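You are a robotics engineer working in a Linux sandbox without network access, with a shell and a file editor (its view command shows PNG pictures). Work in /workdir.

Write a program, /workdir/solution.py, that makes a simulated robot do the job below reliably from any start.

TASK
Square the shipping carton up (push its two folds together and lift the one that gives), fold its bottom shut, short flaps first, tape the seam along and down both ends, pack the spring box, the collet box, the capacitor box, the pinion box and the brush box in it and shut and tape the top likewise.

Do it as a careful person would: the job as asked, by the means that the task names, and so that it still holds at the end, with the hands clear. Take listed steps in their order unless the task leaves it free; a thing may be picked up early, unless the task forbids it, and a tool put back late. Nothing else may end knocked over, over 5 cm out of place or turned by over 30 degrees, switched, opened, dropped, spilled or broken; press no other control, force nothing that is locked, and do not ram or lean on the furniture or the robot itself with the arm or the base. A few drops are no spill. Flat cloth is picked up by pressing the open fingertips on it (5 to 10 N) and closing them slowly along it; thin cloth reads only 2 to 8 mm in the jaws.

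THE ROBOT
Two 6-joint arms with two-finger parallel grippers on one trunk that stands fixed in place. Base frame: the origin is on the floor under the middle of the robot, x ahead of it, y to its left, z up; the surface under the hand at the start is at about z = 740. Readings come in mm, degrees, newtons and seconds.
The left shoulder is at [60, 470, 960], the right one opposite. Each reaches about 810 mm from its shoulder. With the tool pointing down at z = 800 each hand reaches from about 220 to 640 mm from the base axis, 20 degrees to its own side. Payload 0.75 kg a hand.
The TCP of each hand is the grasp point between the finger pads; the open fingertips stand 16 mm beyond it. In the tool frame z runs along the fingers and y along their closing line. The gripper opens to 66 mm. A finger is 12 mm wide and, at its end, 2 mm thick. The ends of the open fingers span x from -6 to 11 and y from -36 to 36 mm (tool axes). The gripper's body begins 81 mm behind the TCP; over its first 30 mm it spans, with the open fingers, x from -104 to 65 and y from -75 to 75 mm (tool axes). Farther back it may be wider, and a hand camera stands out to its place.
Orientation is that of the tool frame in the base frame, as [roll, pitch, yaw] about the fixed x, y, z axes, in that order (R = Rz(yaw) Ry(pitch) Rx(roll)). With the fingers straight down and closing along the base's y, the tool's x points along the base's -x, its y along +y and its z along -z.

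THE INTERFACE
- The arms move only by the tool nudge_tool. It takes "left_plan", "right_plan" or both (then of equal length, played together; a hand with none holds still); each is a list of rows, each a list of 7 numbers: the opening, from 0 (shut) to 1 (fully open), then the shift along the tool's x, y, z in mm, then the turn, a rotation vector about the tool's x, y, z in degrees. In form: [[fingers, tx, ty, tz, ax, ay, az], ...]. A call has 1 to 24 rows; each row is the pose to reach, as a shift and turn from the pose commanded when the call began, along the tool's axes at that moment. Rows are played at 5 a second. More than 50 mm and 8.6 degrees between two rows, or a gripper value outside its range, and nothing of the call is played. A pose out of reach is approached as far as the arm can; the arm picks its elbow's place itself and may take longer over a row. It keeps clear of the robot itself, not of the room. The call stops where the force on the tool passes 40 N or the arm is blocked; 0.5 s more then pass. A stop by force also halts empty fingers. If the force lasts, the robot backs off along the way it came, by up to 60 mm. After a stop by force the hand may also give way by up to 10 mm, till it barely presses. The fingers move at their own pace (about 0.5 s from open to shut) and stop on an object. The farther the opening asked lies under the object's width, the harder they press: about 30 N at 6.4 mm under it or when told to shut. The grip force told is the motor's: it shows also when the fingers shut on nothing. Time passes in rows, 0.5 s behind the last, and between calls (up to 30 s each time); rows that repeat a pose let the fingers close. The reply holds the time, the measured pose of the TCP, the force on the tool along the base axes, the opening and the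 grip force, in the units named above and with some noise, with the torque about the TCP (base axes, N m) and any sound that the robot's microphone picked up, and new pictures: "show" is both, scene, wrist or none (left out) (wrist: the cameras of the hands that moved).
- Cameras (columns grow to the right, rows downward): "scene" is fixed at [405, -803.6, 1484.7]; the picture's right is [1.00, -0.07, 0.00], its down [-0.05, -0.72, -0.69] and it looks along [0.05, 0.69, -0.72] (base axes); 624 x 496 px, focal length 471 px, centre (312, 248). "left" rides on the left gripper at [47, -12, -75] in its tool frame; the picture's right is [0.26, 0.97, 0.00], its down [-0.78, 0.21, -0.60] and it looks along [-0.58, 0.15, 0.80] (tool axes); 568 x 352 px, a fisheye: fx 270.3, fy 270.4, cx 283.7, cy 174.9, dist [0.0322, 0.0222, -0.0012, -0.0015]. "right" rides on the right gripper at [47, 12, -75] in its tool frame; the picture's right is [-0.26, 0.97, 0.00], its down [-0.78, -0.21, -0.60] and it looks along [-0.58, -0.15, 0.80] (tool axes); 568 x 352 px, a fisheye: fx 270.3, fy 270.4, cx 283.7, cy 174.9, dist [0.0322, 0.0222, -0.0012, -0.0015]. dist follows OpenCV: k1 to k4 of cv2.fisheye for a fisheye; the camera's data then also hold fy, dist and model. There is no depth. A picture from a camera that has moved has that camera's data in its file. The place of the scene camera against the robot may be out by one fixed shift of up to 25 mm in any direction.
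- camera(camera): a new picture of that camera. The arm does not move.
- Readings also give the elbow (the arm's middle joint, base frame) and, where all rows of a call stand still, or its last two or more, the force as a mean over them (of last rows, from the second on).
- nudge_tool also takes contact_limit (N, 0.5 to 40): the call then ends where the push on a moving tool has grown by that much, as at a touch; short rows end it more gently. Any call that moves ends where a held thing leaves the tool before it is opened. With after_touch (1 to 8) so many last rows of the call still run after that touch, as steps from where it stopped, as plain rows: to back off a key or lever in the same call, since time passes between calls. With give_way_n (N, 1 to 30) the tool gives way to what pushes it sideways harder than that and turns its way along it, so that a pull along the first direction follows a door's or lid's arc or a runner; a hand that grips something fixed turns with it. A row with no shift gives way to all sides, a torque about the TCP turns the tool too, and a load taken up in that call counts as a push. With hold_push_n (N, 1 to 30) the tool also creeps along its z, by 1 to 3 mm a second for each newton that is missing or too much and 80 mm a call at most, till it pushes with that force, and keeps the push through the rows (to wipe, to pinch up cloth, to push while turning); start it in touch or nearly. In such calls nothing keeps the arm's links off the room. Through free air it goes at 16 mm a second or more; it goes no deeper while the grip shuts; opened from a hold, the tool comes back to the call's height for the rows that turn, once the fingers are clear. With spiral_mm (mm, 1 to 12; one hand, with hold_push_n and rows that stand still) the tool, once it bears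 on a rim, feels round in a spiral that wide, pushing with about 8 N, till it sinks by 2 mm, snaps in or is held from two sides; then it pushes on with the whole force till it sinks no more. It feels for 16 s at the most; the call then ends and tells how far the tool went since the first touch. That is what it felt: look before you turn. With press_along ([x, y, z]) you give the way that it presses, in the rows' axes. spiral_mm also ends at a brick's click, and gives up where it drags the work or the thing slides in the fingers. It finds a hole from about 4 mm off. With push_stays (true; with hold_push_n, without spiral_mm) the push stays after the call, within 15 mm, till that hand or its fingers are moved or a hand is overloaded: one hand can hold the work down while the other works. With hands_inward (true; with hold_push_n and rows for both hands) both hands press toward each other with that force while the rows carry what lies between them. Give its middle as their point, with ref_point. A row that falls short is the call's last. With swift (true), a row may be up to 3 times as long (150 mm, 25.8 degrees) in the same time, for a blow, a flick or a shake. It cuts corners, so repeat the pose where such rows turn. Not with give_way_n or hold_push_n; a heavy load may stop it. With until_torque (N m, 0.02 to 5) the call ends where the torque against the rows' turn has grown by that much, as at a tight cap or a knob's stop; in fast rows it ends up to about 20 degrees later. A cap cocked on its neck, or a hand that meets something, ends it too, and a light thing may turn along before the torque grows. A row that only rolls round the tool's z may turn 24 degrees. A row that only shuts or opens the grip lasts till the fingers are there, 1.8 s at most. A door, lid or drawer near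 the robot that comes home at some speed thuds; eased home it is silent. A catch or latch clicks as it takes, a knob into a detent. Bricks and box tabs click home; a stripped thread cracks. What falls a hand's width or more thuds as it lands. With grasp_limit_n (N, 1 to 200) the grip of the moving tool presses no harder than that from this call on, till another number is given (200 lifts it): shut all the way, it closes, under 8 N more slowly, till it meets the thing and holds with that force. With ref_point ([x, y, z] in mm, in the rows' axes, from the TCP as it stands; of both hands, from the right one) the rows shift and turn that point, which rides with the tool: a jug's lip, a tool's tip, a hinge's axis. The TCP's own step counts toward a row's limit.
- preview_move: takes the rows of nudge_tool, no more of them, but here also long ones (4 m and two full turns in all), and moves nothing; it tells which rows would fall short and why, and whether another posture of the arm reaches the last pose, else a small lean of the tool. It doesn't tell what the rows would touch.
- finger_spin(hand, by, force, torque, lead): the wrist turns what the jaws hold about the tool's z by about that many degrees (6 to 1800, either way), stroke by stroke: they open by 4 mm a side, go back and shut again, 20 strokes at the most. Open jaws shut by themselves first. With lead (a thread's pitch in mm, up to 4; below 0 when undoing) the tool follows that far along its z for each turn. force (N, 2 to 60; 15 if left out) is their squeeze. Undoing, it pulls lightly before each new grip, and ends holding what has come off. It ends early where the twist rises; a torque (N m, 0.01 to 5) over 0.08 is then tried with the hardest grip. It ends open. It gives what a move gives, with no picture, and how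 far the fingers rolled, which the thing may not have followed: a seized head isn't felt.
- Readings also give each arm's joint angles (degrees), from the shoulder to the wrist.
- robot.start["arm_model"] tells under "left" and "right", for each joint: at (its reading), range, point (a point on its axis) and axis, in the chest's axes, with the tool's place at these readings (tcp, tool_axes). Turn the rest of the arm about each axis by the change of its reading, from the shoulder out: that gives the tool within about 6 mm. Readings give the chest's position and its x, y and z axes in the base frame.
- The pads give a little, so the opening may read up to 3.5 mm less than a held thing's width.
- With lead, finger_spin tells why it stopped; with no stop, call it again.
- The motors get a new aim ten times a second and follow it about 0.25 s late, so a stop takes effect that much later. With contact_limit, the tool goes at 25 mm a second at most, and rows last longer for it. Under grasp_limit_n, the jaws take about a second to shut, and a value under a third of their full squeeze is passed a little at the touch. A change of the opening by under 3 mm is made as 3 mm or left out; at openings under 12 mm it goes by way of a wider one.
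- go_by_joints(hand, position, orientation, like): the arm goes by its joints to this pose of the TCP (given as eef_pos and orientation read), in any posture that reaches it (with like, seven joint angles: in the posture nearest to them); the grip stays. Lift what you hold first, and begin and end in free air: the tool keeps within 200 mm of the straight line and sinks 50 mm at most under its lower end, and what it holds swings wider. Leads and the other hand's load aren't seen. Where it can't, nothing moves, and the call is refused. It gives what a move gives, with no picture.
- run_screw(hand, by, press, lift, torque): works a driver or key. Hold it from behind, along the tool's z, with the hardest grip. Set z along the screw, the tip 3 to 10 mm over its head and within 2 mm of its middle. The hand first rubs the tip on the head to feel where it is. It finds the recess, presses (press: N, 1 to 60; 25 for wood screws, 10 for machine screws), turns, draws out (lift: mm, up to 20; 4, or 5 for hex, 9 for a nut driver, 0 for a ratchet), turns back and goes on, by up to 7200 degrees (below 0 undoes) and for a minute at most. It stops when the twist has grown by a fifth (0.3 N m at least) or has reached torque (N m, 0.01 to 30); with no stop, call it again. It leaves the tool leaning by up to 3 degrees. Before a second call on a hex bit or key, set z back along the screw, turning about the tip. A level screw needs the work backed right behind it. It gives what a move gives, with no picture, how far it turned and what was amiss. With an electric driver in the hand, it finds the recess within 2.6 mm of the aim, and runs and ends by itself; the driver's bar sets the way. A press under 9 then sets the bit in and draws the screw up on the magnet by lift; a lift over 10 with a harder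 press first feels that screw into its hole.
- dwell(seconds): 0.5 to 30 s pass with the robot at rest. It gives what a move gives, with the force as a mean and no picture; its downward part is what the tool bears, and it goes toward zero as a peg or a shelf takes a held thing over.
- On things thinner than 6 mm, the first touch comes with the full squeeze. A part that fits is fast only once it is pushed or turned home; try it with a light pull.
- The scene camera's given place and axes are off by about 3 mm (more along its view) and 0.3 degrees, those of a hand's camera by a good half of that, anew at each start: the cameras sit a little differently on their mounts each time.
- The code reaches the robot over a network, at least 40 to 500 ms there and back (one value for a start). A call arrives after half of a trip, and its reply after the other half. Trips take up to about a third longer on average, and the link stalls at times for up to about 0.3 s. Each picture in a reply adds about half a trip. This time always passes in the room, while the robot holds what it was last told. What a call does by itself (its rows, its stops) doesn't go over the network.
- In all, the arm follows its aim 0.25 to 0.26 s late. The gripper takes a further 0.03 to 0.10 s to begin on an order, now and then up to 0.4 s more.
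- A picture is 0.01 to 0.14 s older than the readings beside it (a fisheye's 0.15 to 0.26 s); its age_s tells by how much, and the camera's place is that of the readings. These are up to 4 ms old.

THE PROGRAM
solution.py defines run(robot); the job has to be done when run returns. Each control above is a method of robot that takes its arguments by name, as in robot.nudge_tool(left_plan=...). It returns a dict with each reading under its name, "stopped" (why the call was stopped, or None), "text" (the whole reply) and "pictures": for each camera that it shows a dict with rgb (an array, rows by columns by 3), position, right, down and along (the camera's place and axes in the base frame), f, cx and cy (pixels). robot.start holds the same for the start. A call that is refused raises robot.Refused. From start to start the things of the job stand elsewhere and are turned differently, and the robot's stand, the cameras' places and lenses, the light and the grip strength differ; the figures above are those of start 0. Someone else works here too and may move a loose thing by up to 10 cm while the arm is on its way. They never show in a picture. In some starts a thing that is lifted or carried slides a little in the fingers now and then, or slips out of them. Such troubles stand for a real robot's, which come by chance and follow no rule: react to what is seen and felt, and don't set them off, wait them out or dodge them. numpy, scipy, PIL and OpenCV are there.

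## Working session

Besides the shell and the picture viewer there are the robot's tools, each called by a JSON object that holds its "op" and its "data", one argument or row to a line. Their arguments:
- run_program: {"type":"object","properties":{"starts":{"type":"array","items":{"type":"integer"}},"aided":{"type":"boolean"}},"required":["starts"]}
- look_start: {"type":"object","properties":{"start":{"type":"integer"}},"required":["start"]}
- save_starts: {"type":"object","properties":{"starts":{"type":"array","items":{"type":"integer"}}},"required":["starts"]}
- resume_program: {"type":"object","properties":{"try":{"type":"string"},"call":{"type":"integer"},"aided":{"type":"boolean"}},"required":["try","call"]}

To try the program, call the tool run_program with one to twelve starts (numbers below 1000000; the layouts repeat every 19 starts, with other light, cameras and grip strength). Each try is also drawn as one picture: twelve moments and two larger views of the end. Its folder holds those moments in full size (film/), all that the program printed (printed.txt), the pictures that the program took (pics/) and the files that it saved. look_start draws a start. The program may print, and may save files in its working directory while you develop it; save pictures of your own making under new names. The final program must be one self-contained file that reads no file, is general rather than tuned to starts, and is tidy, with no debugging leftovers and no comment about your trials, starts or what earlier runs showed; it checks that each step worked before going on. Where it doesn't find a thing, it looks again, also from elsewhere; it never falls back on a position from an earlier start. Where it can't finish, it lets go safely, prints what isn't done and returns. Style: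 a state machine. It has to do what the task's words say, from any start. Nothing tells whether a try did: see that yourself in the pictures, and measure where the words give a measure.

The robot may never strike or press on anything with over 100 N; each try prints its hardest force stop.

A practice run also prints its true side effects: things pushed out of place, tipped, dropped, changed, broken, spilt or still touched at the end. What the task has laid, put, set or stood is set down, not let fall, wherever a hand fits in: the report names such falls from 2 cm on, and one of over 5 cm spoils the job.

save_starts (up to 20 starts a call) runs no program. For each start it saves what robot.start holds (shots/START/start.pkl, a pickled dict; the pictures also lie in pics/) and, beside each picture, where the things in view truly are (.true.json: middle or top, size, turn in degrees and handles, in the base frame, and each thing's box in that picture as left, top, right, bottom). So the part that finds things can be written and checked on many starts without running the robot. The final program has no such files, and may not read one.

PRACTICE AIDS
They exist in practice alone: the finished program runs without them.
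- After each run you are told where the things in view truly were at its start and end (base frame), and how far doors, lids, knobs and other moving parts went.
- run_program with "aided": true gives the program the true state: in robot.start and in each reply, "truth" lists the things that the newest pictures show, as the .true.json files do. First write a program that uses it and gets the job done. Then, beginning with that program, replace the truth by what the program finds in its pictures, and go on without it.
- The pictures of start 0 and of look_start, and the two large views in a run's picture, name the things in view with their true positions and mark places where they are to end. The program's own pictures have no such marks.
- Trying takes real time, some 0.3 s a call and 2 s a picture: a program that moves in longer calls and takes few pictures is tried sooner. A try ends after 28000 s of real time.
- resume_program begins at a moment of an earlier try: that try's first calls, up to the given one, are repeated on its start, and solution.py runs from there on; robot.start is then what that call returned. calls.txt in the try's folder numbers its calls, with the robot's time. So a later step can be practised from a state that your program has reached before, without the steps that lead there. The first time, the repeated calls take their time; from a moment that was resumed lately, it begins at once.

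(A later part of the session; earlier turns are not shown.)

```bash
cd /workdir && sed -n 1,460p src/40_job.py
```

```text
# ---------------------------------------------------------------- the job

def pinch(flap, along, height, lean, facing):
    """The hand that takes a flap by its faces, leaning in the flap's plane."""
    return flap @ Pose(np.array([along, 0, height]), axes(-Z * cos(lean) - X * sin(lean), facing * X))


def leaning(place, toward, lean, front=-Z):
    """The hand whose wrist leans from the vertical toward a level direction, with its camera toward `front`."""
    return Pose(place, axes(-Z * cos(lean) - toward * sin(lean), front))


def peering(place, target, roll=0.0):
    """The hand whose camera looks at a target from a place."""
    sight = unit(np.subtract(target, place))
    attitude = axes(sight, -sight * [1, 1, 0]) @ turn(Z, roll) @ turn(Y, 22)
    return Pose(place + attitude @ [-47, 0, 91], attitude)


def astray(thing, other, distance, angle):
    return norm(thing.pose.p - other.pose.p) > distance or thing.pose.angle_to(other.pose) > angle


class Job:
    """The state machine. A state does one step; `decide` names the next from what has been seen and felt since."""

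    WORK, WORK_YAW = np.array([445.0, -160.0]), -45.0
    PARKED = np.array([-25, -45, 120, 0, 85, 0.0])
    TRIES = {"clear": 14, "pack": 8, "seek": 8, "place": 7}

    def __init__(self, robot):
        self.rig = Rig(robot)
        self.left, self.right = self.rig.arms
        self.sides = {self.left: -1, self.right: 1}
        self.eyes = Eyes(self.rig)
        self.rig.obstacles = lambda: self.clutter() + (self.carton.blocks() if self.carton else [])
        self.carton, self.guesses, self.places = None, [], []
        self.gun = self.gun_home = self.gun_hold = None
        self.boxes, self.packed, self.held = {}, set(), None
        self.taped, self.fresh_tape, self.seam_shift = 0, False, np.zeros(3)
        self.tries = Counter()

    def run(self):
        while state := self.decide():
            name = state.__name__
            self.tries[name] += 1
            if self.tries[name] > self.TRIES.get(name, 5):
                return self.give_up(name)
            self.note(state)
            try:
                state()
            except (Setback, self.rig.robot.Refused) as setback:
                print(f"{name}: {setback}")
                self.retreat()
        self.park(*self.rig.arms)
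        print("The carton is packed, shut and taped.")

    def decide(self):
        if self.carton is None:
            return self.survey
        if self.held:
            return self.put_back
        if self.gun_hold is not None:
            return self.tape if not self.guesses and self.next_step() == self.tape else self.put_gun
        if self.guesses:
            return self.inspect
        if self.gun is None or len(self.boxes) + len(self.packed) < len(BOXES):
            return self.seek
        step = self.next_step()
        return self.take_gun if step == self.tape or astray(self.gun, self.gun_home, 35, 20) else step

    def next_step(self):
        """What the carton needs next."""
        carton = self.carton
        short, long = min(carton.bends[0:4:2]), min(carton.bends[1:4:2])
        if self.taped == 2:
            return None
        if carton.lying and carton.shear < 14:
            if any(map(self.in_the_way, self.boxes.items())):
                return self.clear
            return self.slide if carton.shear < 6 and astray(carton, self.at_opening(), 22, 7) else self.open_up
        if self.taped == 1 and not carton.has_bottom:
            return self.swing if astray(carton, self.at_turning(), 25, 10) else self.turn_over
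        if self.fresh_tape and long > 80:
            return self.check_tape
        if carton.lying or astray(carton, self.at_work(), 35, 14):
            return self.place
        if carton.shear < 76:
            return self.square_up
        if self.taped and self.boxes:
            return self.splay if max(carton.bends[1:4:2]) > -35 else self.pack
        if short < 18:
            return self.crease_short
        if short < 72 and long < 40:
            return self.fold_short
        return self.fold_long if long < 40 else self.tape

    def retreat(self):
        """Stops pushing, lets go of the carton and lifts the hands out of touch; notes a load that is gone."""
        rig = self.rig
        laden = [arm for arm in rig.arms if len(arm.cargo)]
        low = [arm for arm in rig.arms if arm.pose.p[2] < TABLE + 230 and arm not in laden]
        if low:
            with suppress(Setback, rig.robot.Refused):
                rig.move({arm: arm.pose for arm in low})
                rig.jaws({arm: min((arm.opening + 14) / 66, 1) for arm in low})
                rig.move({arm: [arm.pose.back(30), arm.pose.back(30) + 110 * Z] for arm in low}, step=15)
        for arm in laden:
            with suppress(Setback, rig.robot.Refused):
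                rig.move({arm: arm.pose + np.clip(TABLE + 330 - arm.pose.p[2], 0, 110) * Z}, step=15)
            if arm.opening < 12:
                if self.gun_hold is not None:
                    self.gun = None
                    self.hold_gun(None)
                self.held, arm.cargo = None, np.zeros((0, 4))

    def give_up(self, name):
        for step in [self.put_back] * bool(self.held) + [self.put_gun] * (self.gun_hold is not None) + [self.retreat]:
            with suppress(Setback, self.rig.robot.Refused):
                step()
        undone = ["the bottom is not shut and taped"] * (self.taped < 1) + [f"the {n} box is not packed" for n in BOXES if n not in self.packed]
        undone += ["the top is not shut and taped"] * (self.taped < 2) or ["the tape gun is not back in its place"]
        print(f"Giving up at '{name}':", "; ".join(undone) + ".")

    def clutter(self, but=None):
        """The loose things on the table."""
        blocks = [box.blocks()[0] for name, box in self.boxes.items() if name != but]
        return blocks + (self.gun.bulk() if self.gun and self.gun_hold is None and but != "gun" else [])

    def park(self, *arms):
        for arm in arms:
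            self.rig.travel(arm, self.PARKED, grip=1.0)

    def at_work(self, yaw=WORK_YAW):
        """The carton standing at the work place."""
        height = Carton.ON_BOTTOM if self.carton.has_bottom else Carton.ON_FLAPS
        return self.carton.moved(upright([*self.WORK, TABLE + height], yaw))

    def at_opening(self):
        """The flat carton at the nearest place where both hands reach its folds, clear of the tape gun."""
        flat = self.carton
        place = np.clip(flat.pose.p, [435, -185, 0], [470, -110, 1000])
        pose = Pose(place, flat.pose.R).turned(Z, np.clip(flat.yaw, -97, -82) - flat.yaw)
        while pose.p[1] < -70 and min(gap(block, pose.at([275, 0, 0])) for block in self.gun.bulk()) < 55:
            pose = pose + 5 * Y
        return flat.moved(pose)

    def at_turning(self):
        return self.carton.moved(self.at_work(-70).pose + 20 * Y)

    # ---- looking

    LOOKOUTS = {"left": [(380, 260, 1100), (400, 150, 1120), (450, 260, 1100), (300, 100, 1150)],
                "right": [(190, -270, 1130), (200, -150, 1150), (150, -400, 1150), (400, -450, 1120)]}
    TOUR = [((380, 260, 1100), (430, 130), (330, -430, 1100), (600, -520)),
            ((300, 150, 1120), (480, -50), (330, -250, 1150), (445, -160)),
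            ((450, 330, 1050), (520, 200), (450, -600, 1080), (600, -450)),
            ((450, 50, 1150), (445, -160), (250, -400, 1080), (450, -450))]
    CALIBRATION = [(400, 150, 1120, 0), (300, 100, 1000, 50), (300, 100, 1000, -50), (430, 60, 1050, 110), (430, 60, 1050, -110)]

    def peer(self, arm, place, target, roll=0.0):
        self.rig.begin(arm, {0: [arm.within_reach(peering(np.array(place, float), target, roll))]}, 1.0)

    def survey(self):
        """Finds the flat carton, and the errors of cameras and arms from how the hands see it."""
        rig, eyes, again = self.rig, self.eyes, self.tries["survey"] - 1
        for arm in rig.arms:
            rig.travel(arm, self.PARKED + [-20 * (again % 3), 0, -15 * (again % 2), 0, 0, 0], grip=1.0)
        scene, = eyes.views("scene")
        eyes.balance([scene], ())
        flat = Carton(upright([460, -220, TABLE + 6.6], -80) @ Pose(np.zeros(3), turn(X, 90)), 2.0, (0.0,) * 8)
        carton, share = eyes.locate([scene], "carton", flat, radius=240, turns=range(-48, 49, 8))
        if share < eyes.FAINT:
            raise Setback("the flat carton is not in sight")
        eyes.balance([scene], carton.blocks())
        shots = {arm: [] for arm in rig.arms}
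        for arm, side in self.sides.items():
            for x, y, z, roll in self.CALIBRATION:
                self.peer(arm, (x, -125 - side * (y + 125), z + 15 * again), carton.pose.p + 50 * Y * (side < 0), roll)
                shots[arm].append((arm.joints, eyes.views(arm.name)[0]))
            self.park(arm)
        if astray(eyes.locate(eyes.views("scene"), "carton", carton)[0], carton, 6, 2):
            raise Setback("the carton has moved")
        self.carton = eyes.calibrate(scene, carton, shots)

    def seek(self):
        """Looks for the tape gun and the boxes whose places are not known, each time from elsewhere."""
        stop = self.TOUR[(self.tries["seek"] - 1) % len(self.TOUR)]
        self.park(*self.rig.arms)
        views = self.eyes.views("scene")
        self.peer(self.left, stop[0], (*stop[1], TABLE))
        self.peer(self.right, stop[2], (*stop[3], TABLE))
        views += self.eyes.views("left", "right")
        if self.gun is None:
            gun, share = self.eyes.find(views, "gun", [Gun(upright([0, 0, TABLE + Gun.ON_SIDE], 0))], self.rig.obstacles())
            if share < self.eyes.FAINT:
                raise Setback("the tape gun is not in sight")
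            self.gun, self.gun_home = gun, self.gun_home or gun
        for name in [name for name in BOXES if name not in self.boxes and name not in self.packed]:
            if self.inside(views, name):
                self.packed.add(name)
                continue
            box, share = self.eyes.find(views, name, Box.shapes(name), self.rig.obstacles())
            if share >= self.eyes.FAINT:
                self.boxes[name] = box
        if len(self.boxes) + len(self.packed) < len(BOXES):
            raise Setback("a box is not in sight")
        if len(self.places) < 100:
            self.places = self.eyes.free_places(views, self.rig.obstacles())
        del self.tries["seek"]

    def inside(self, views, name):
        """Whether the views show a box in the open carton."""
        room = Block(self.carton.pose, np.array([Carton.LENGTH, Carton.WIDTH, Carton.HEIGHT]) / 2)
        return self.carton.has_bottom and not self.carton.lying and any(gap(room, place) < 0 for place in spots(views, name, TABLE + 35))

    def inspect(self):
        """Looks at the carton with all three cameras, from lookouts that leave the scene camera's sight free."""
        corners = np.array([self.carton.corner(*signs) for signs in itertools.product((1, -1), repeat=2)])
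        sight = np.linspace(corners, self.eyes.scene_place, 20).reshape(-1, 3)
        for arm in self.rig.arms:
            def hiding(place):
                balls = arm.balls(arm.ease([peering(np.array(place, float), self.carton.pose.p)])[1])
                return (np.linalg.norm(sight[:, None] - balls[:, :3], axis=2) < balls[:, 3] + 15).any(1).sum()

            places = sorted(self.LOOKOUTS[arm.name], key=hiding)
            self.peer(arm, places[(self.tries["inspect"] - 1) % len(places)], self.carton.pose.p)
        carton, share = self.eyes.carton(self.eyes.views("scene", "left", "right"), self.guesses, self.clutter())
        if share < self.eyes.FAINT:
            raise Setback("the carton is not in sight")
        self.carton, self.guesses = carton, []
        del self.tries["inspect"]

    def confirm(self, *arms):
        """Looks whether the carton is still in its place, just before the hands touch it."""
        views = self.eyes.views("scene", *[arm.name for arm in arms])
        carton, share = self.eyes.locate(views, "carton", self.carton, self.clutter())
        if share >= self.eyes.PLAIN and astray(carton, self.carton, 14, 6):
            self.carton, self.guesses = carton, [carton]
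            raise Setback("the carton has moved")

    def expect(self, *outcomes):
        """Notes how the carton may be after the step that begins now, the intended way first."""
        self.guesses = [*outcomes, self.carton]

    def done(self):
        """Takes the carton to be as intended till it is looked at."""
        self.carton = self.guesses[0]

    def feel_flap(self, *arms):
        if not all(0.8 < arm.opening < 10 for arm in arms):
            raise Setback("the fingers have missed the flap")

    # ---- the boxes

    SLOTS = {"collet": (-50, 33, 11), "capacitor": (50, 33, 11), "spring": (-68, -34, 19), "pinion": (0, -33, -10),
             "brush": (69, -34, 19)}

    def box_grips(self, name, box, packing):
        """The grips that fit a box, the plainer ones first; to pack it, the hand has to lean clear of the short flaps."""
        quarters = [q for q in (0, 2, 1, 3) if box.size[1 - q % 2] <= (box.size[1] if packing else 56)]
        leans = self.SLOTS[name][2:] if packing else (0, 12, -12, 24, -24, 35, -35)
        return sorted(itertools.product(quarters, leans, (0, 12, -12)),
                      key=lambda g: abs(g[1]) + 2 * abs(g[2]) + 3 * box.size[1 - g[0] % 2])

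    def rate_grip(self, arm, box, grip, blocks):
        """How easily a hand takes a box that lies so among blocks, or sets it down there."""
        hand = box.pose @ box.grip(*grip)
        if arm.slack(hand) < 0:
            return -99.0
        spread = min(box.size[1 - grip[0] % 2] + 24, 66) / 2
        fingers = hand.at([[x * (6 + 0.4 * back), y * (spread + 3 + 0.3 * back), -back]
                           for x in (-1, 0, 1) for y in (-1, 1) for back in (0, 15, 30, 60)])
        room = 3 * min(gap(block, fingers).min() for block in blocks)
        return room if room < 0 else min(room, arm.ease([hand + 70 * Z, hand], blocks)[0], 12)

    def best_grip(self, arm, name, box, packing=False, blocks=None):
        best, blocks = (-99.0, None), blocks or self.clutter(but=name) + self.carton.blocks()
        for grip in self.box_grips(name, box, packing):
            best = max(best, (self.rate_grip(arm, box, grip, blocks), grip), key=lambda pair: pair[0])
            if best[0] >= 12:
                break
        return best

    def pick(self, arm, name, grip):
        """Takes a box off the table; gives the hand's pose in the box's frame."""
        rig, known = self.rig, self.boxes[name]
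        hand, width = known.pose @ known.grip(*grip), known.size[1 - grip[0] % 2]
        rig.begin(arm, {0: [hand.back(85), hand + 28 * Z, hand]}, min((width + 24) / 66, 1))
        del self.boxes[name]
        box, share = self.eyes.locate(self.eyes.views(arm.name), name, known, rig.obstacles(), 42)
        if share < self.eyes.FAINT - 0.1 * self.tries["lost", name] or astray(box, known, 30, 25):
            self.tries["lost", name] += 1
            raise Setback(f"the {name} box is not where it was")
        hand, hold = box.pose @ box.grip(*grip), box.grip(*grip[:2])
        rig.move({arm: hand + 28 * Z})
        rig.settle([arm])
        rig.move({arm: hand}, step=10)
        rig.jaws({arm: 0.0})
        self.note(("picked", name, grip))
        if abs(arm.opening + 1.5 - width) > 5:
            raise Setback(f"the fingers have missed the {name} box")
        self.held, arm.cargo = (arm, name, box, hold), np.array([[*hold.inverse().p, 42]])
        rig.move({arm: hand + 80 * Z}, step=15)
        return hold

    def set_down(self, hand, height):
        """Lowers the held box till it stands, lets go and rises by a height."""
        rig, arm = self.rig, self.held[0]
        rig.move({arm: hand + 22 * Z}, step=18)
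        rig.settle([arm])
        if arm.opening < 12:
            raise Setback("the box has slipped out")
        rig.move({arm: Goal(hand, push=-2 * Z)}, step=6)
        self.note(("down", self.held[1]))
        rig.jaws({arm: (arm.opening + 11) / 66}, 3)
        self.held, arm.cargo = None, np.zeros((0, 4))
        rig.move({arm: hand + height * Z}, step=18)

    def put_back(self, place=None):
        """Sets the held box on the table, by default where it was taken from."""
        arm, name, box, hold = self.held
        box = place or box
        self.rig.begin(arm, {0: [box.pose @ hold + 80 * Z, box.pose @ hold]})
        self.set_down(box.pose @ hold, 45)
        self.rig.move({arm: (box.pose @ hold).back(85)})
        found, share = self.eyes.locate(self.eyes.views(arm.name), name, box, self.rig.obstacles(), 42)
        if share >= self.eyes.FAINT:
            self.boxes[name] = found
        self.park(arm)

    def shift_box(self, name, wish, radius, wanted):
        """Moves a box, by whichever arm can, to the free place nearest to a wished one where it is wanted."""
        box, blocks = self.boxes[name], self.clutter(but=name) + self.carton.blocks()
        places = [np.r_[place[:2], box.pose.p[2]] for place in self.places if norm(place[:2] - wish) < radius]
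        places = [place for place in places if min(gap(block, place) for block in blocks) > norm(box.size[:2]) / 2 + 12]
        places.sort(key=lambda place: norm(place[:2] - wish))
        for arm in self.rig.arms:
            rating, grip = self.best_grip(arm, name, box)
            for place, yaw in itertools.product(places if rating > 0 else [], range(0, 360, 20)):
                moved = box.moved(upright(place, yaw))
                if self.rate_grip(arm, moved, grip[:2], blocks) > 6 and wanted(moved):
                    self.park(self.rig.arms[arm is self.left])
                    self.pick(arm, name, grip)
                    self.put_back(moved)
                    return True
        return False

    def in_the_way(self, item, margin=0):
        """Whether a box lies where the carton or a hand needs room, or could not be fetched later."""
        (name, box), flat = item, self.at_opening()
        opened = Carton(upright([*self.WORK, TABLE + Carton.ON_BOTTOM], self.WORK_YAW), 90.0, (0, -55, 0, -55) + (90,) * 4)
        zones = [Block(upright([*self.WORK, TABLE], -55), np.array([185.0, 125, 60])),
                 Block(upright(flat.corner(-1, -1), flat.yaw), np.array([85.0, 45, 60])),
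                 Block(upright(flat.pose.at([0, 0, 50]), flat.yaw), np.array([195.0, 190, 60])),
                 Block(upright(self.carton.pose.p, self.carton.yaw), np.array([195.0, 135, 60]))]
        outline = box.pose.at(np.array([[1, 1, 0], [1, -1, 0], [-1, 1, 0], [-1, -1, 0]]) * box.size / 2)
        return min(gap(zone, outline).min() for zone in zones) < margin or \
            self.best_grip(self.left, name, box, blocks=opened.blocks())[0] < 1 + margin / 5

    def clear(self):
        """Moves a box that is in the way to the left."""
        boxes = sorted(filter(self.in_the_way, self.boxes.items()), key=lambda item: -item[1].pose.p[1])
        for margin, (name, _) in itertools.product((28, 10), boxes):
            if self.shift_box(name, [420, 260], 330, lambda box: not self.in_the_way((name, box), margin)):
                return
        raise Setback("a box cannot be moved out of the way")

    def pack(self):
        """Packs one box with the right hand, or has the left one pass a box to it."""
        rig, arm, relay = self.rig, self.right, self.WORK + [-75, 215]
        names = sorted(self.boxes, key=lambda n: norm(self.boxes[n].pose.p[:2] - relay))
        for name in names:
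            rating, grip = self.best_grip(arm, name, self.boxes[name], True)
            if rating > 3:
                break
        else:
            for name in names:
                if self.shift_box(name, relay, 70, lambda box: self.best_grip(arm, name, box, True)[0] > 9):
                    return
            raise Setback("no box can be passed to the right hand")
        self.park(self.left)
        height, (along, across, _) = self.boxes[name].size[2], self.SLOTS[name]
        hold = self.pick(arm, name, grip)

        def hand(facing):
            floor = -Carton.ON_BOTTOM + Carton.BOARD * (1 + (abs(along) > 0))
            place = np.array([along, across, floor + height / 2 + 3])
            return self.carton.pose @ Pose(place, turn(X, 7 * np.sign(across)) @ turn(Z, facing - 90 * grip[0])) @ hold

        facings = [0, 180] if along == 0 else [0 if along > 0 else 180]
        facing = rig.begin(arm, {f: [hand(f) + 190 * Z, hand(f)] for f in facings})
        self.confirm(arm)
        self.expect()
        rig.move({arm: hand(facing) + 180 * Z})
        rig.settle([arm])
        self.set_down(hand(facing), 180)
        if self.inside(self.eyes.views(arm.name), name):
            self.packed.add(name)
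            del self.tries["pack"]

    # ---- the carton

    def slide(self):
        """Drags the flat carton under the fingertips to where it is opened; from afar, first with the right hand alone."""
        rig, carton, target, arms = self.rig, self.carton, self.at_opening(), self.rig.arms
        if norm(carton.pose.at([-130, 0, 30]) - self.left.shoulder) > 715:
            target, arms = carton.moved(Pose(target.pose.p + 12 * Y, carton.pose.R)), [self.right]

        def hand(arm, stage, choice):
            (lean, facing), place = choice, stage.pose.at([130 * self.sides[arm] * (len(arms) - 1), 5, 30])
            return leaning(place, unit((arm.shoulder - place) * [1, 1, 0]), lean, facing * Z)

        choices = list(itertools.product((10, 20, 28, 35), (-1, 1)))
        self.park(*[arm for arm in rig.arms if arm not in arms])
        chosen = {arm: rig.begin(arm, {c: [hand(arm, carton, c) + 70 * Z, hand(arm, carton, c), hand(arm, target, c)] for c in choices},
                                 0.0 if len(arms) > 1 else 1.0, self.clutter(), enough=15) for arm in arms}
        self.confirm(*arms)
        self.expect(target)
        rig.move({arm: hand(arm, carton, chosen[arm]) + 20 * Z for arm in arms})
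        rig.move({arm: Goal(hand(arm, carton, chosen[arm]), push=-5 * Z) for arm in arms}, step=8)
        self.note(list(chosen.values()))
        goals = {arm: hand(arm, target, chosen[arm]) for arm in arms}
        rig.move({arm: Goal(goal, push=2 * unit(goal.p - arm.target.p + 0.1) - 5 * Z) for arm, goal in goals.items()}, step=10)
        self.note("dragged")
        rig.move({arm: [arm.pose + 10 * Z, arm.pose + 70 * Z] for arm in arms}, step=15)
        self.done()

    def open_up(self):
        """Pushes the flat carton's folds together and lifts the right one, between the fingertips, till the short walls stand."""
        rig, left, right, carton = self.rig, self.left, self.right, self.carton
        along, _, front = carton.pose.R.T
        again, raised = self.tries["open_up"] - 1, max(carton.shear, 2)
        openings = {left: 3.0, right: 14.0 - 3 * (again % 2)}

        def nail(arm, place):
            """The hand whose inner fingertip is at a place."""
            outward = self.sides[arm] * along
            return leaning(place + (openings[arm] / 2 + 2) * (outward * cos(30) - Z * sin(30)), outward, 30, front)

        def squeeze(poses, force, weight):
            return {arm: Goal(pose, push=-force * self.sides[arm] * along - weight * (arm is left or raised < 4) * Z)
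                    for arm, pose in poses.items()}

        def span():
            return along @ (right.pose.p - left.pose.p)

        folds = {arm: carton.corner(side, side) for arm, side in self.sides.items()}
        folds[left][2] = TABLE + (openings[left] + 4) * sin(30)
        starts = {arm: nail(arm, folds[arm] + 12 * side * along) for arm, side in self.sides.items()}
        for arm, start in starts.items():
            rig.begin(arm, {0: [start + 70 * Z, start]}, openings[arm] / 66)
        self.confirm(left, right)
        self.expect(*[carton.sheared(shear).settled() for shear in (38, 20)])
        rig.move({arm: start + 20 * Z for arm, start in starts.items()})
        rig.settle(rig.arms)
        rig.move(squeeze(starts, 0, 8), step=8)
        self.note(("down", round(span())))
```

```bash
cd /workdir && sed -n 460,910p src/40_job.py
```

```text
        self.note(("down", round(span())))
        level, shut = right.pose.p[2] - starts[right].p[2], span() - 24
        touches = {arm: arm.pose - 12 * side * along for arm, side in self.sides.items()}
        for force in (6, 9):
            rig.move(squeeze(touches, force, 4), step=6)
            touches = {arm: arm.pose for arm in rig.arms}
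            self.note(("touch", round(span() - shut)))
        hinge = touches[left].p + (Carton.LENGTH + 3) * along
        hinge += front * (front @ (touches[right].p - hinge)) + (TABLE + Carton.BOARD + level - hinge[2]) * Z

        def cage(angle, force, lean=30, opening=24, weight=0):
            fold = hinge + Carton.WIDTH * (along * cos(angle) + Z * sin(angle))
            place = fold + (Carton.BOARD - opening / 2 * sin(lean)) * Z - 0.3 * opening * along
            return Goal(leaning(place, along, lean, front), opening / 66, -force * along - weight * Z)

        def stop(force):
            return Goal(touches[left], push=0.8 * force * along - 6 * Z)

        if span() < shut - 30:
            raise Setback("the fingertips do not bear on both folds")
        hardest, low = 19 + 2 * again, max(raised, 11)
        rig.move({left: [stop(12), stop(hardest)], right: [cage(low, force, 30, openings[right]) for force in (12, hardest)]}, step=6)
        self.note(("pushed", round(span() - shut)))
        rig.move({left: [stop(14), stop(9), stop(5)], right: [cage(20, 14, 30, 16), cage(30, 9, 30, 20), cage(45, 4, 35)]}, step=8)
        self.note(("45", round(span() - shut)))
        if span() > shut - 44:
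            rig.move({left: stop(6), right: [cage(20, 6), cage(5, 4)]}, step=10)
            raise Setback("the folds do not give")
        rig.move({left: stop(3), right: [cage(angle, 3, lean, weight=2) for angle, lean in ((62, 40), (78, 45), (95, 45))]}, step=10)
        self.note("95")
        rig.wait(10)
        rig.move({left: stop(1), right: [cage(78, 0, 45), cage(62, 0, 40), cage(40, 0, 40).pose + 14 * Z + 10 * along]}, step=10)
        self.note("let go")
        rig.move({left: [touches[left] - 15 * along + 5 * Z, touches[left] - 25 * along + 90 * Z],
                  right: [right.target + 35 * along + 20 * Z, right.target + 35 * along + 70 * Z]}, step=20)
        self.done()

    def place(self):
        """Brings the carton to the work place, standing."""
        if self.carton.lying or abs(self.carton.bends[Carton.RIGHT]) < 25:
            self.carry(self.at_work(self.WORK_YAW - 10 * (self.carton.shear < 60)))
        else:
            self.shove(self.at_work())

    def carry(self, target):
        """Moves the carton by a long flap to where the target stands."""
        rig, arm, carton, lying = self.rig, self.right, self.carton, self.carton.lying
        taken = Carton.LEFT if lying else Carton.RIGHT
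        flap = carton.flap(taken)
        ways = {}
        for dip, lean, along, facing in itertools.product((25, 35, 45) if lying else (0,), (0, -20, 20, -40),
                                                          (-55,) if lying else (0, -45, 45), (1, -1)):
            hold = pinch(flap, along, 35, lean, facing).turned(flap.R[:, 0], -dip) - 0.3 * dip * Z
            goal = pinch(target.flap(taken), along, 35, lean, facing)
            height = goal.p[2] + (65 if lying else 20)
            ways[dip, lean, along, facing] = [hold.back(80), hold, hold + (height - hold.p[2]) * Z, goal + (height - goal.p[2]) * Z,
                                              goal, goal.back(75)]
        self.park(self.left)
        choice = rig.begin(arm, ways, 1.0)
        self.confirm(arm)
        self.expect(target)
        self.note(choice)
        _, hold, raised, above, goal, after = ways[choice]
        rig.move({arm: hold}, step=15)
        self.note("around")
        rig.move({arm: Goal(hold + 2.2 * choice[0] * Z, 0.0)}, step=18)
        rig.jaws({arm: 0.0}, 2)
        self.note("pinched")
        self.feel_flap(arm)
        rig.move({arm: [raised, above, goal + 8 * Z]}, step=18, sweep=5)
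        self.note("carried")
        rig.move({arm: Goal(goal, push=-3 * Z)}, step=5)
        rig.jaws({arm: 0.5})
        rig.move({arm: after}, step=20)
        self.done()

    def square_up(self):
        """Shears the standing carton by its long flaps far past square, so that it springs back to square."""
        rig, carton = self.rig, self.carton
        flaps = {self.left: Carton.RIGHT, self.right: Carton.LEFT}
        leans = {self.left: (38, 44, 50), self.right: (15, 8, 0)}
        along = Carton.LENGTH / 2 - np.clip(32 / np.tan(np.radians(min(carton.shear, 80))), 52, 78)
        square = self.at_work().bent(range(4), 0.0)._replace(shear=88.0)
        lifted = square.moved(square.pose + 15 * Z)

        def hand(arm, stage, lean, facing):
            return pinch(stage.flap(flaps[arm]), along, 45, lean, facing)

        def goals(stages, force=0.0):
            apart = [unit(hand(self.right, stage, 0, 1).p - hand(self.left, stage, 0, 1).p) for stage in stages]
            return {arm: [Goal(hand(arm, stage, *choice), push=-force * self.sides[arm] * way) for stage, way in zip(stages, apart)]
                    for arm, choice in choices.items()}

        stages = [carton, carton.moved(carton.pose + 12 * Z)] + [lifted.sheared(shear) for shear in (60, 90, 115, 139)]
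        choices = {arm: rig.begin(arm, {c: [hand(arm, carton, *c) + 70 * Z] + [hand(arm, stage, *c) for stage in stages]
                                        for c in itertools.product(leans[arm], (1, -1))}, 0.55) for arm in flaps}
        self.note(list(choices.values()))
        self.confirm(*flaps)
        self.expect(square)
        rig.move(goals(stages[:1]), step=15)
        rig.settle(rig.arms)
        rig.jaws({arm: 0.0 for arm in flaps}, 5)
        self.note("pinched")
        self.feel_flap(*flaps)
        rig.move(goals(stages[1:4], 2), step=10)
        self.note("90")
        rig.move(goals(stages[4:], 5), step=10)
        self.note("138")
        rig.wait(14)
        self.note("held")
        rig.move(goals([lifted.sheared(112), lifted, square]), step=12)
        self.note("down")
        rig.jaws({arm: 0.5 for arm in flaps})
        rig.move({arm: arm.target.back(35) + 50 * Z for arm in flaps}, step=15)
        self.done()

    def crease_short(self):
        """Bends a short flap inward by pinching it and rolling the hand about its crease."""
        rig, arm, carton = self.rig, self.right, self.carton
        flap = Carton.NEAR if carton.bends[Carton.NEAR] < 18 else Carton.FAR

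        def hand(bend, along, lean, facing):
            return pinch(carton.flap(flap, bend), along, 40, lean, facing)

        start = carton.bends[flap]
        choices = itertools.product((0, -12, 12, -24, 24), (0, -8, 8, -16, 16), (1, -1))
        self.park(self.left)
        choice = rig.begin(arm, {c: [hand(start, *c).back(80), hand(start, *c), hand(55, *c)] for c in choices}, 0.7,
                           avoid=[carton.blocks()[4 + long] for long in (Carton.LEFT, Carton.RIGHT)])
        self.note(choice)
        self.confirm(arm)
        self.expect(carton.bent([flap], 30.0))
        rig.move({arm: hand(start, *choice)}, step=20)
        rig.jaws({arm: 0.0}, 5)
        self.feel_flap(arm)
        rig.move({arm: [Goal(hand(bend, *choice), push=-10 * Z) for bend in np.linspace(start, 55, 5)]}, sweep=4)
        self.note("rolled")
        rig.wait(8)
        rig.move({arm: [hand(55, *choice), hand(31, *choice)]}, sweep=4)
        rig.jaws({arm: 0.35}, 3)
        rig.move({arm: [hand(31, *choice).back(60), hand(31, *choice).back(60) + 50 * Z]}, step=20)
        self.done()

    def fold_short(self):
        """Pushes both short flaps deep into the carton, so that they spring back to level."""
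        rig, carton = self.rig, self.carton
        flaps = {self.left: Carton.NEAR, self.right: Carton.FAR}

        def finger(arm, bend, radius, force, lean):
            flap = carton.flap(flaps[arm], bend)
            outward = carton.wall(flaps[arm]).R[:, 1]
            return Goal(leaning(flap.at([0, 2, radius]), outward, lean), 0.0, -force * flap.R[:, 1])

        for arm in flaps:
            rig.begin(arm, {0: [finger(arm, -5, 110, 0, 42).pose, finger(arm, 137, 56, 0, 28).pose]}, 0.0)
        self.confirm(*flaps)
        self.expect(carton.bent(flaps.values(), 84.0))
        rig.move({arm: finger(arm, 8, 56, 0, 42) for arm in flaps})
        rig.settle(rig.arms, 3)
        steps = [(50, 60, 5, 42), (80, 56, 7, 40), (95, 56, 8, 36), (110, 56, 9, 33), (125, 56, 11, 30), (137, 56, 13, 28)]
        rig.move({arm: [finger(arm, *step) for step in steps] for arm in flaps}, step=10)
        self.note("deep")
        rig.wait(15)
        rig.move({arm: [finger(arm, 60, 52, 0, 38), finger(arm, 0, 130, 0, 42)] for arm in flaps}, step=14)
        self.done()

    def long_finger(self, arm, bend, radius, force, slant, face=1):
        """A shut hand that pushes at the outer (face 1) or inner (-1) face of the long flap on its side."""
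        carton, side = self.carton, -self.sides[arm]
        flap = carton.flap(Carton.LEFT if side > 0 else Carton.RIGHT, bend)
        along, across, _ = carton.pose.R.T
        lengthwise, outward = slant
        tool = -unit(Z + along * np.tan(np.radians(lengthwise)) + side * across * np.tan(np.radians(outward)))
        place, normal = flap.at([0, 2 * face, radius]) - 25 * along, face * flap.R[:, 1]
        if face > 0:
            overlap = Carton.FLAP - radius
            if bend < 0:
                place, normal = flap.at([0, 2, Carton.FLAP]) - overlap * Z - 25 * along, side * across
            flank = 6 * side * across - along * max(overlap, 0) * np.tan(np.radians(lengthwise + 20 * np.sign(lengthwise)))
            place = place + flank * np.clip(1 - bend / 45, 0, 1)
        return Goal(Pose(place, axes(tool, -side * along)), 0.0, -force * normal)

    SLANTS = {"left": [(-40, 20), (-45, 15), (-35, 25), (-50, 15)], "right": [(25, 25), (15, 30), (35, 20)]}

    def fold_long(self):
        """Pushes both long flaps down; they spring back to a gable."""
        rig, carton = self.rig, self.carton
        starts = {self.left: min(carton.bends[Carton.LEFT], -1), self.right: min(carton.bends[Carton.RIGHT], -1)}

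        def beside(arm, slant):
            return self.long_finger(arm, starts[arm], 55, 0, slant).pose - 22 * self.sides[arm] * carton.pose.R[:, 1]

        slants = {arm: rig.begin(arm, {slant: [beside(arm, slant) + 75 * Z, beside(arm, slant), self.long_finger(arm, 90, 55, 0, slant).pose]
                                       for slant in self.SLANTS[arm.name]}, 0.0) for arm in starts}
        self.note(list(slants.values()))
        self.confirm(*starts)
        self.expect(carton.bent([Carton.LEFT, Carton.RIGHT], 53.0))
        rig.move({arm: beside(arm, slants[arm]) for arm in starts})
        rig.settle(rig.arms, 3)
        if min(starts.values()) < -15:
            rig.move({arm: [self.long_finger(arm, bend, 55, force, slants[arm]) for bend, force in zip(np.linspace(start, 0, 4), (1, 3, 3.5, 4))]
                      for arm, start in starts.items()}, step=6)
            self.note("upright")
            rig.wait(6)
        for bends in ((0, 30), (45, 90)):
            rig.move({arm: [self.long_finger(arm, bend, 55, np.interp(bend, [0, 90], [2, 9]), slants[arm])
                            for bend in np.linspace(*bends, 4)] for arm in starts}, step=8)
            self.note(bends)
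        rig.wait(12)
        rig.move({arm: [self.long_finger(arm, bend, radius, 0, slants[arm]) for bend, radius in ((65, 55), (35, 58), (10, 120))]
                  for arm in starts}, step=12)
        self.done()

    def splay(self):
        """Spreads the long flaps so that a hand fits in."""
        rig, carton = self.rig, self.carton
        slants = {}
        for arm in rig.arms:
            slants[arm] = rig.begin(arm, {slant: [self.long_finger(arm, 15, 55, 0, slant, -1).pose + 70 * Z,
                                                  self.long_finger(arm, -98, 55, 0, slant, -1).pose]
                                          for slant in {"left": [(-38, 0), (-45, 0)], "right": [(30, 5), (20, 5)]}[arm.name]}, 0.0)
        self.confirm(*rig.arms)
        self.expect(carton.bent([Carton.LEFT, Carton.RIGHT], -58.0))
        rig.move({arm: self.long_finger(arm, 15, 55, 0, slants[arm], -1) for arm in rig.arms})
        rig.settle(rig.arms, 3)
        for bends in ((0, -40), (-55, -98)):
            rig.move({arm: [self.long_finger(arm, bend, 55, np.interp(-bend, [0, 90], [2, 7]), slants[arm], -1)
                            for bend in np.linspace(*bends, 4)] for arm in rig.arms}, step=8)
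            self.note(bends)
        rig.wait(12)
        rig.move({arm: [self.long_finger(arm, bend, radius, 0, slants[arm], -1) for bend, radius in ((-60, 55), (-30, 58), (-10, 130))]
                  for arm in rig.arms}, step=12)
        self.done()

    def shove(self, target):
        """Slides the shut carton over the table, caged at two opposite corners between open fingers."""
        rig, carton = self.rig, self.carton

        def hand(arm, stage, choice, away=0.0):
            side, (lean, facing) = self.sides[arm], choice
            outward = side * stage.pose.R @ heading(-45)
            place = stage.corner(side, -side) + (away - 23) * outward + 12 * Z
            return Goal(leaning(place, outward, lean, facing * Z), 1.0, -2.5 * outward * (away == 0))

        stages = [(carton, 22), (carton, 0), (target, 0), (target, 25)]
        choices = list(itertools.product((40, 32, 25, 48), (-1, 1)))
        chosen = {arm: rig.begin(arm, {c: [hand(arm, carton, c, 22).pose + 70 * Z] + [hand(arm, s, c, away).pose for s, away in stages]
                                       for c in choices}, 1.0, self.clutter(), enough=15) for arm in rig.arms}
        self.note(list(chosen.values()))
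        self.confirm(*rig.arms)
        self.expect(target)
        for stage, away in stages:
            rig.move({arm: hand(arm, stage, chosen[arm], away) for arm in rig.arms}, step=8, sweep=3)
            self.note(away)
        rig.move({arm: arm.target + 80 * Z for arm in rig.arms})
        self.done()

    def swing(self):
        """Turns the carton so that both hands reach its ends."""
        self.shove(self.at_turning())

    def turn_over(self):
        """Squeezes the carton's ends between both hands and lays it on its side, the open flaps toward the robot."""
        rig, carton, pivot = self.rig, self.carton, np.array([0, -25.0, 2])
        lying = carton.pose @ Pose(np.zeros(3), turn(X, -90))
        lying = lying + (TABLE + Carton.WIDTH / 2 + Carton.BOARD - lying.p[2]) * Z + 20 * carton.pose.R[:, 1]
        start, end = carton.pose.at(pivot), lying.at(pivot)
        stages = [(start, 0), (start + 45 * Z, 0), (start + 45 * Z, 45), (end + 30 * Z, 90), (end + 2 * Z, 90)]

        def hand(arm, stage, choice, away=0.0):
            """Fingertips grip a wall only while they stand nearly square to it."""
            (place, roll), (dip, swing, facing) = stage, choice
            outward = self.sides[arm] * carton.pose.R[:, 0]
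            pose = leaning(place + (Carton.LENGTH / 2 + Carton.BOARD + 1 + away) * outward, turn(Z, -swing) @ outward, 90 - dip)
            return pose.rolled(facing + self.sides[arm] * roll)

        def way(arm, choice):
            touch = hand(arm, stages[0], choice, 22)
            return [touch + 100 * Z, touch] + [hand(arm, stage, choice) for stage in stages]

        def goals(stages, force, away=0.0):
            return {arm: [Goal(hand(arm, stage, chosen[arm], away), push=-force * side * carton.pose.R[:, 0]) for stage in stages]
                    for arm, side in self.sides.items()}

        choices = [(*slant, facing) for slant in ((8, 0), (8, 8), (13, 0), (13, 8)) for facing in range(-180, 180, 45)]
        chosen = {arm: rig.begin(arm, {c: way(arm, c) for c in choices}, 0.0, self.clutter(), enough=15) for arm in rig.arms}
        self.note(list(chosen.values()))
        self.confirm(*rig.arms)
        self.expect(Carton(lying @ Pose(np.zeros(3), turn(X, 180)), 180 - carton.shear, (0.0,) * 4 + (90.0,) * 4))
        rig.move(goals(stages[:1], 0, 22))
        rig.settle(rig.arms)
        rig.move(goals(stages[:1], 0), step=6)
        rig.move(goals(stages[:1], 11), step=6)
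        self.note("squeezed")
        for stage in stages[1:]:
            rig.move(goals([stage], 11), step=10, sweep=5)
            self.note(stage[1:])
        rig.move(goals(stages[-1:], 0, 25), step=6)
        rig.move({arm: arm.target + 120 * Z for arm in rig.arms})
        self.done()

    # ---- the tape

    def hold_gun(self, hold):
        """Notes how the hand lies in the gun's frame, or that it has let go."""
        arm, self.gun_hold = self.right, hold
        if hold is None:
            arm.load, arm.contact, arm.cargo = None, np.zeros(3), np.zeros((0, 4))
        else:
            arm.load, arm.contact = (Gun.WEIGHT, hold.local([20, 0, 0])), hold.local(Gun.ROLLER)
            arm.cargo = np.column_stack([hold.local(Gun.BALLS[:, :3]), Gun.BALLS[:, 3]])

    def take_gun(self):
        """Takes the tape gun by its handle; it tips in the jaws till the handle rests against the hand."""
        rig, arm, known = self.rig, self.right, self.gun
        hand = known.pose @ Gun.grip(72)
        rig.begin(arm, {0: [hand.back(100), hand, hand + 190 * Z]}, 1.0)
        gun, share = self.eyes.refine(self.eyes.views("right", "scene"), "gun", known, self.clutter(but="gun"), (20, 14, 10, 7, 5, 3))
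        self.gun = None
        if share < self.eyes.FAINT - 0.1 * self.tries["lost", "gun"] or astray(gun, known, 20, 10):
            self.tries["lost", "gun"] += 1
            self.gun_home = self.gun_home if astray(known, self.gun_home, 35, 20) else None
            raise Setback("the tape gun is not where it was")
        hand = gun.pose @ Gun.grip(72)
        rig.move({arm: hand.back(50)})
        rig.settle([arm])
        rig.move({arm: hand}, step=12)
        rig.settle([arm])
        rig.jaws({arm: 0.0}, 5)
        self.note("gripped")
        if not 16 < arm.opening < 28:
            raise Setback("the fingers have missed the tape gun's handle")
        self.hold_gun(Gun.grip(34))
        rig.move({arm: hand + 190 * Z}, step=10)

    def roller(self, place, lean, push=NO_PUSH):
        """The goal that brings the gun's roller to a place in the lid's frame."""
        lid = self.carton.lid
        attitude = lid.R @ axes(-Y, X * sin(lean) - Z * cos(lean))
        gun = Pose(lid.at(place + self.seam_shift) - attitude @ Gun.ROLLER, attitude)
        return Goal(gun @ self.gun_hold, 0.0, lid.R @ push)

    def land(self, place, normal, lean, force):
        """Sets the roller on a face with a force, and notes where the face is felt."""
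        rig, arm = self.rig, self.right
        rig.move({arm: self.roller(place + 20 * normal, lean)}, step=12)
        rig.settle([arm])
        rig.move({arm: self.roller(place + 3 * normal, lean)}, step=5)
        for _ in range(4):
            rig.move({arm: self.roller(place, lean, -force * normal)}, step=5)
            short = (arm.pose.at(arm.contact) - arm.target.at(arm.contact)) @ self.carton.lid.R @ normal
            self.seam_shift += short * normal
            if abs(short) < 2.5:
                return

    def stroke(self, start, end, normal, lean, overrun=0):
        """Rolls tape on between two places on a face; where the tape is not heard to run, it tries beside that."""
        rig, arm = self.rig, self.right
        places = np.linspace(start, end, int(norm(np.subtract(end, start)) / 40) + 2) + Gun.ROLLER_RADIUS * normal
        onward, done, middle = unit(places[1] - places[0]), 0, self.seam_shift[1]
        self.seam_shift = middle * Y
        for aside, force in ((0, 7), (0, 11), (14, 9), (-14, 9), (26, 9), (-26, 9)):
            self.seam_shift[1], done = middle + aside, max(done - 1, 0)
            self.land(places[done], normal, lean, force)
            self.note("pressed")
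            for place in places[done + 1:]:
                rips = rig.rips
                rig.move({arm: self.roller(place, lean, onward - force * normal)}, step=5)
                self.note("rolled")
                if rig.rips == rips:
                    break
                done += 1
            else:
                place = place + overrun * onward
                rig.move({arm: self.roller(place, lean, onward - force * normal)}, step=5)
                self.note("overrun")
            rig.move({arm: self.roller(place + 20 * normal, lean)}, step=8)
            if done == len(places) - 1:
                return
        raise Setback("the tape does not take")

    def tape(self):
        """Rolls one strip up the far end, along the seam and down the near end, while the left hand holds the flaps."""
        rig, left, right, lid = self.rig, self.left, self.right, self.carton.lid
        end, self.seam_shift = Carton.LENGTH / 2 + Carton.BOARD, np.zeros(3)
        way = [self.roller(*goal) for goal in (([end + 40, 0, 75], 8), ([end + 30, 0, -55], 8), ([0, 0, 12], 12),
                                               ([-end, 0, 12], 12), ([-end - 30, 0, -55], 55))]
        rig.begin(right, {0: [goal.pose for goal in way]})
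        self.peer(left, (400, 100, 1080), right.pose.at(right.contact / 2))
        views = self.eyes.views("scene", "left")
        hold, share = self.eyes.held_gun(views, self.gun_hold, self.carton.blocks())
        if share >= self.eyes.FAINT:
            self.hold_gun(hold)
        press = leaning(lid.at([-65, 0, 0]), lid.R @ heading(150), 45)
        rig.begin(left, {0: [press + 95 * Z, press]}, 1.0)
        self.confirm(left)
        self.expect(self.carton.bent(range(4), 90.0))
        self.fresh_tape = True
        rig.move({left: [press + 55 * Z, Goal(press + 35 * Z, push=-7 * Z), Goal(press, push=-20 * Z)]}, step=8)
        self.note("held")
        self.stroke([end, 0, -46], [end, 0, -18], X, 8, overrun=24)
        rig.move({right: self.roller([end + 25, 0, 32], 10)}, step=12)
        self.stroke([end - 10, 0, 0], [5, 0, 0], Z, 12)
        aside = leaning(lid.at([-10, 58, 0]), lid.R @ heading(135), 45)
        rig.move({left: [Goal(press + 25 * Z), Goal(aside + 25 * Z, 0.0), Goal(aside, push=-16 * Z)]}, step=12)
        self.note("aside")
        self.stroke([20, 0, 0], [18 - end, 0, 0], Z, 12, overrun=20)
        rig.move({right: self.roller([-end - 38, 0, 32], 55)}, step=12, sweep=4)
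        self.stroke([-end, 0, -8], [-end, 0, -34], -X, 55, overrun=8)
        self.land(np.array([-end - Gun.ROLLER_RADIUS, 0, -20]), -X, 55, 7)
        rig.move({right: self.roller([-end - Gun.ROLLER_RADIUS, 0, 15], 55, 7 * X)}, step=5)
        self.note("corner")
        rig.move({right: [self.roller([-end - 50, 0, 25], 50), self.roller([-end - 90, 0, 60], 30)]}, step=12)
        self.note("cut")
        rig.move({left: aside + 100 * Z})
        self.done()
        self.park(left)

    def put_gun(self):
        """Lays the tape gun down where it was found."""
        rig, arm = self.rig, self.right
        down = self.gun_home.pose @ Gun.grip(72)
        rig.begin(arm, {0: [down + 190 * Z, down]})
        rig.move({arm: down + 3 * Z}, step=8)
        self.note("down")
        self.hold_gun(None)
        self.gun = self.gun_home
        rig.move({arm: down}, step=5)
        rig.jaws({arm: 0.8})
        rig.move({arm: down.back(110)}, step=15)
        gun, share = self.eyes.locate(self.eyes.views("right", "scene"), "gun", self.gun_home, self.clutter(but="gun"), 56)
        self.gun = gun if share >= self.eyes.FAINT else None

    def check_tape(self):
        """Looks whether the tape runs all along the seam and down both ends."""
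        lid = self.carton.lid
        self.peer(self.left, lid.at([-300, 90, 200]), lid.at([-80, 0, 0]))
        self.peer(self.right, lid.at([270, -130, 220]), lid.at([80, 0, 0]))
        whole = self.eyes.tape_is_whole(self.eyes.views("scene", "left", "right"), self.carton)
        self.fresh_tape = False
        if not whole:
            raise Setback("the tape is not whole")
        self.carton, self.taped = self.carton.bent(range(4), 90.0), self.taped + 1
        self.tries.clear()

    def note(self, what):
        pass


def run(robot):
    Job(robot).run()
```

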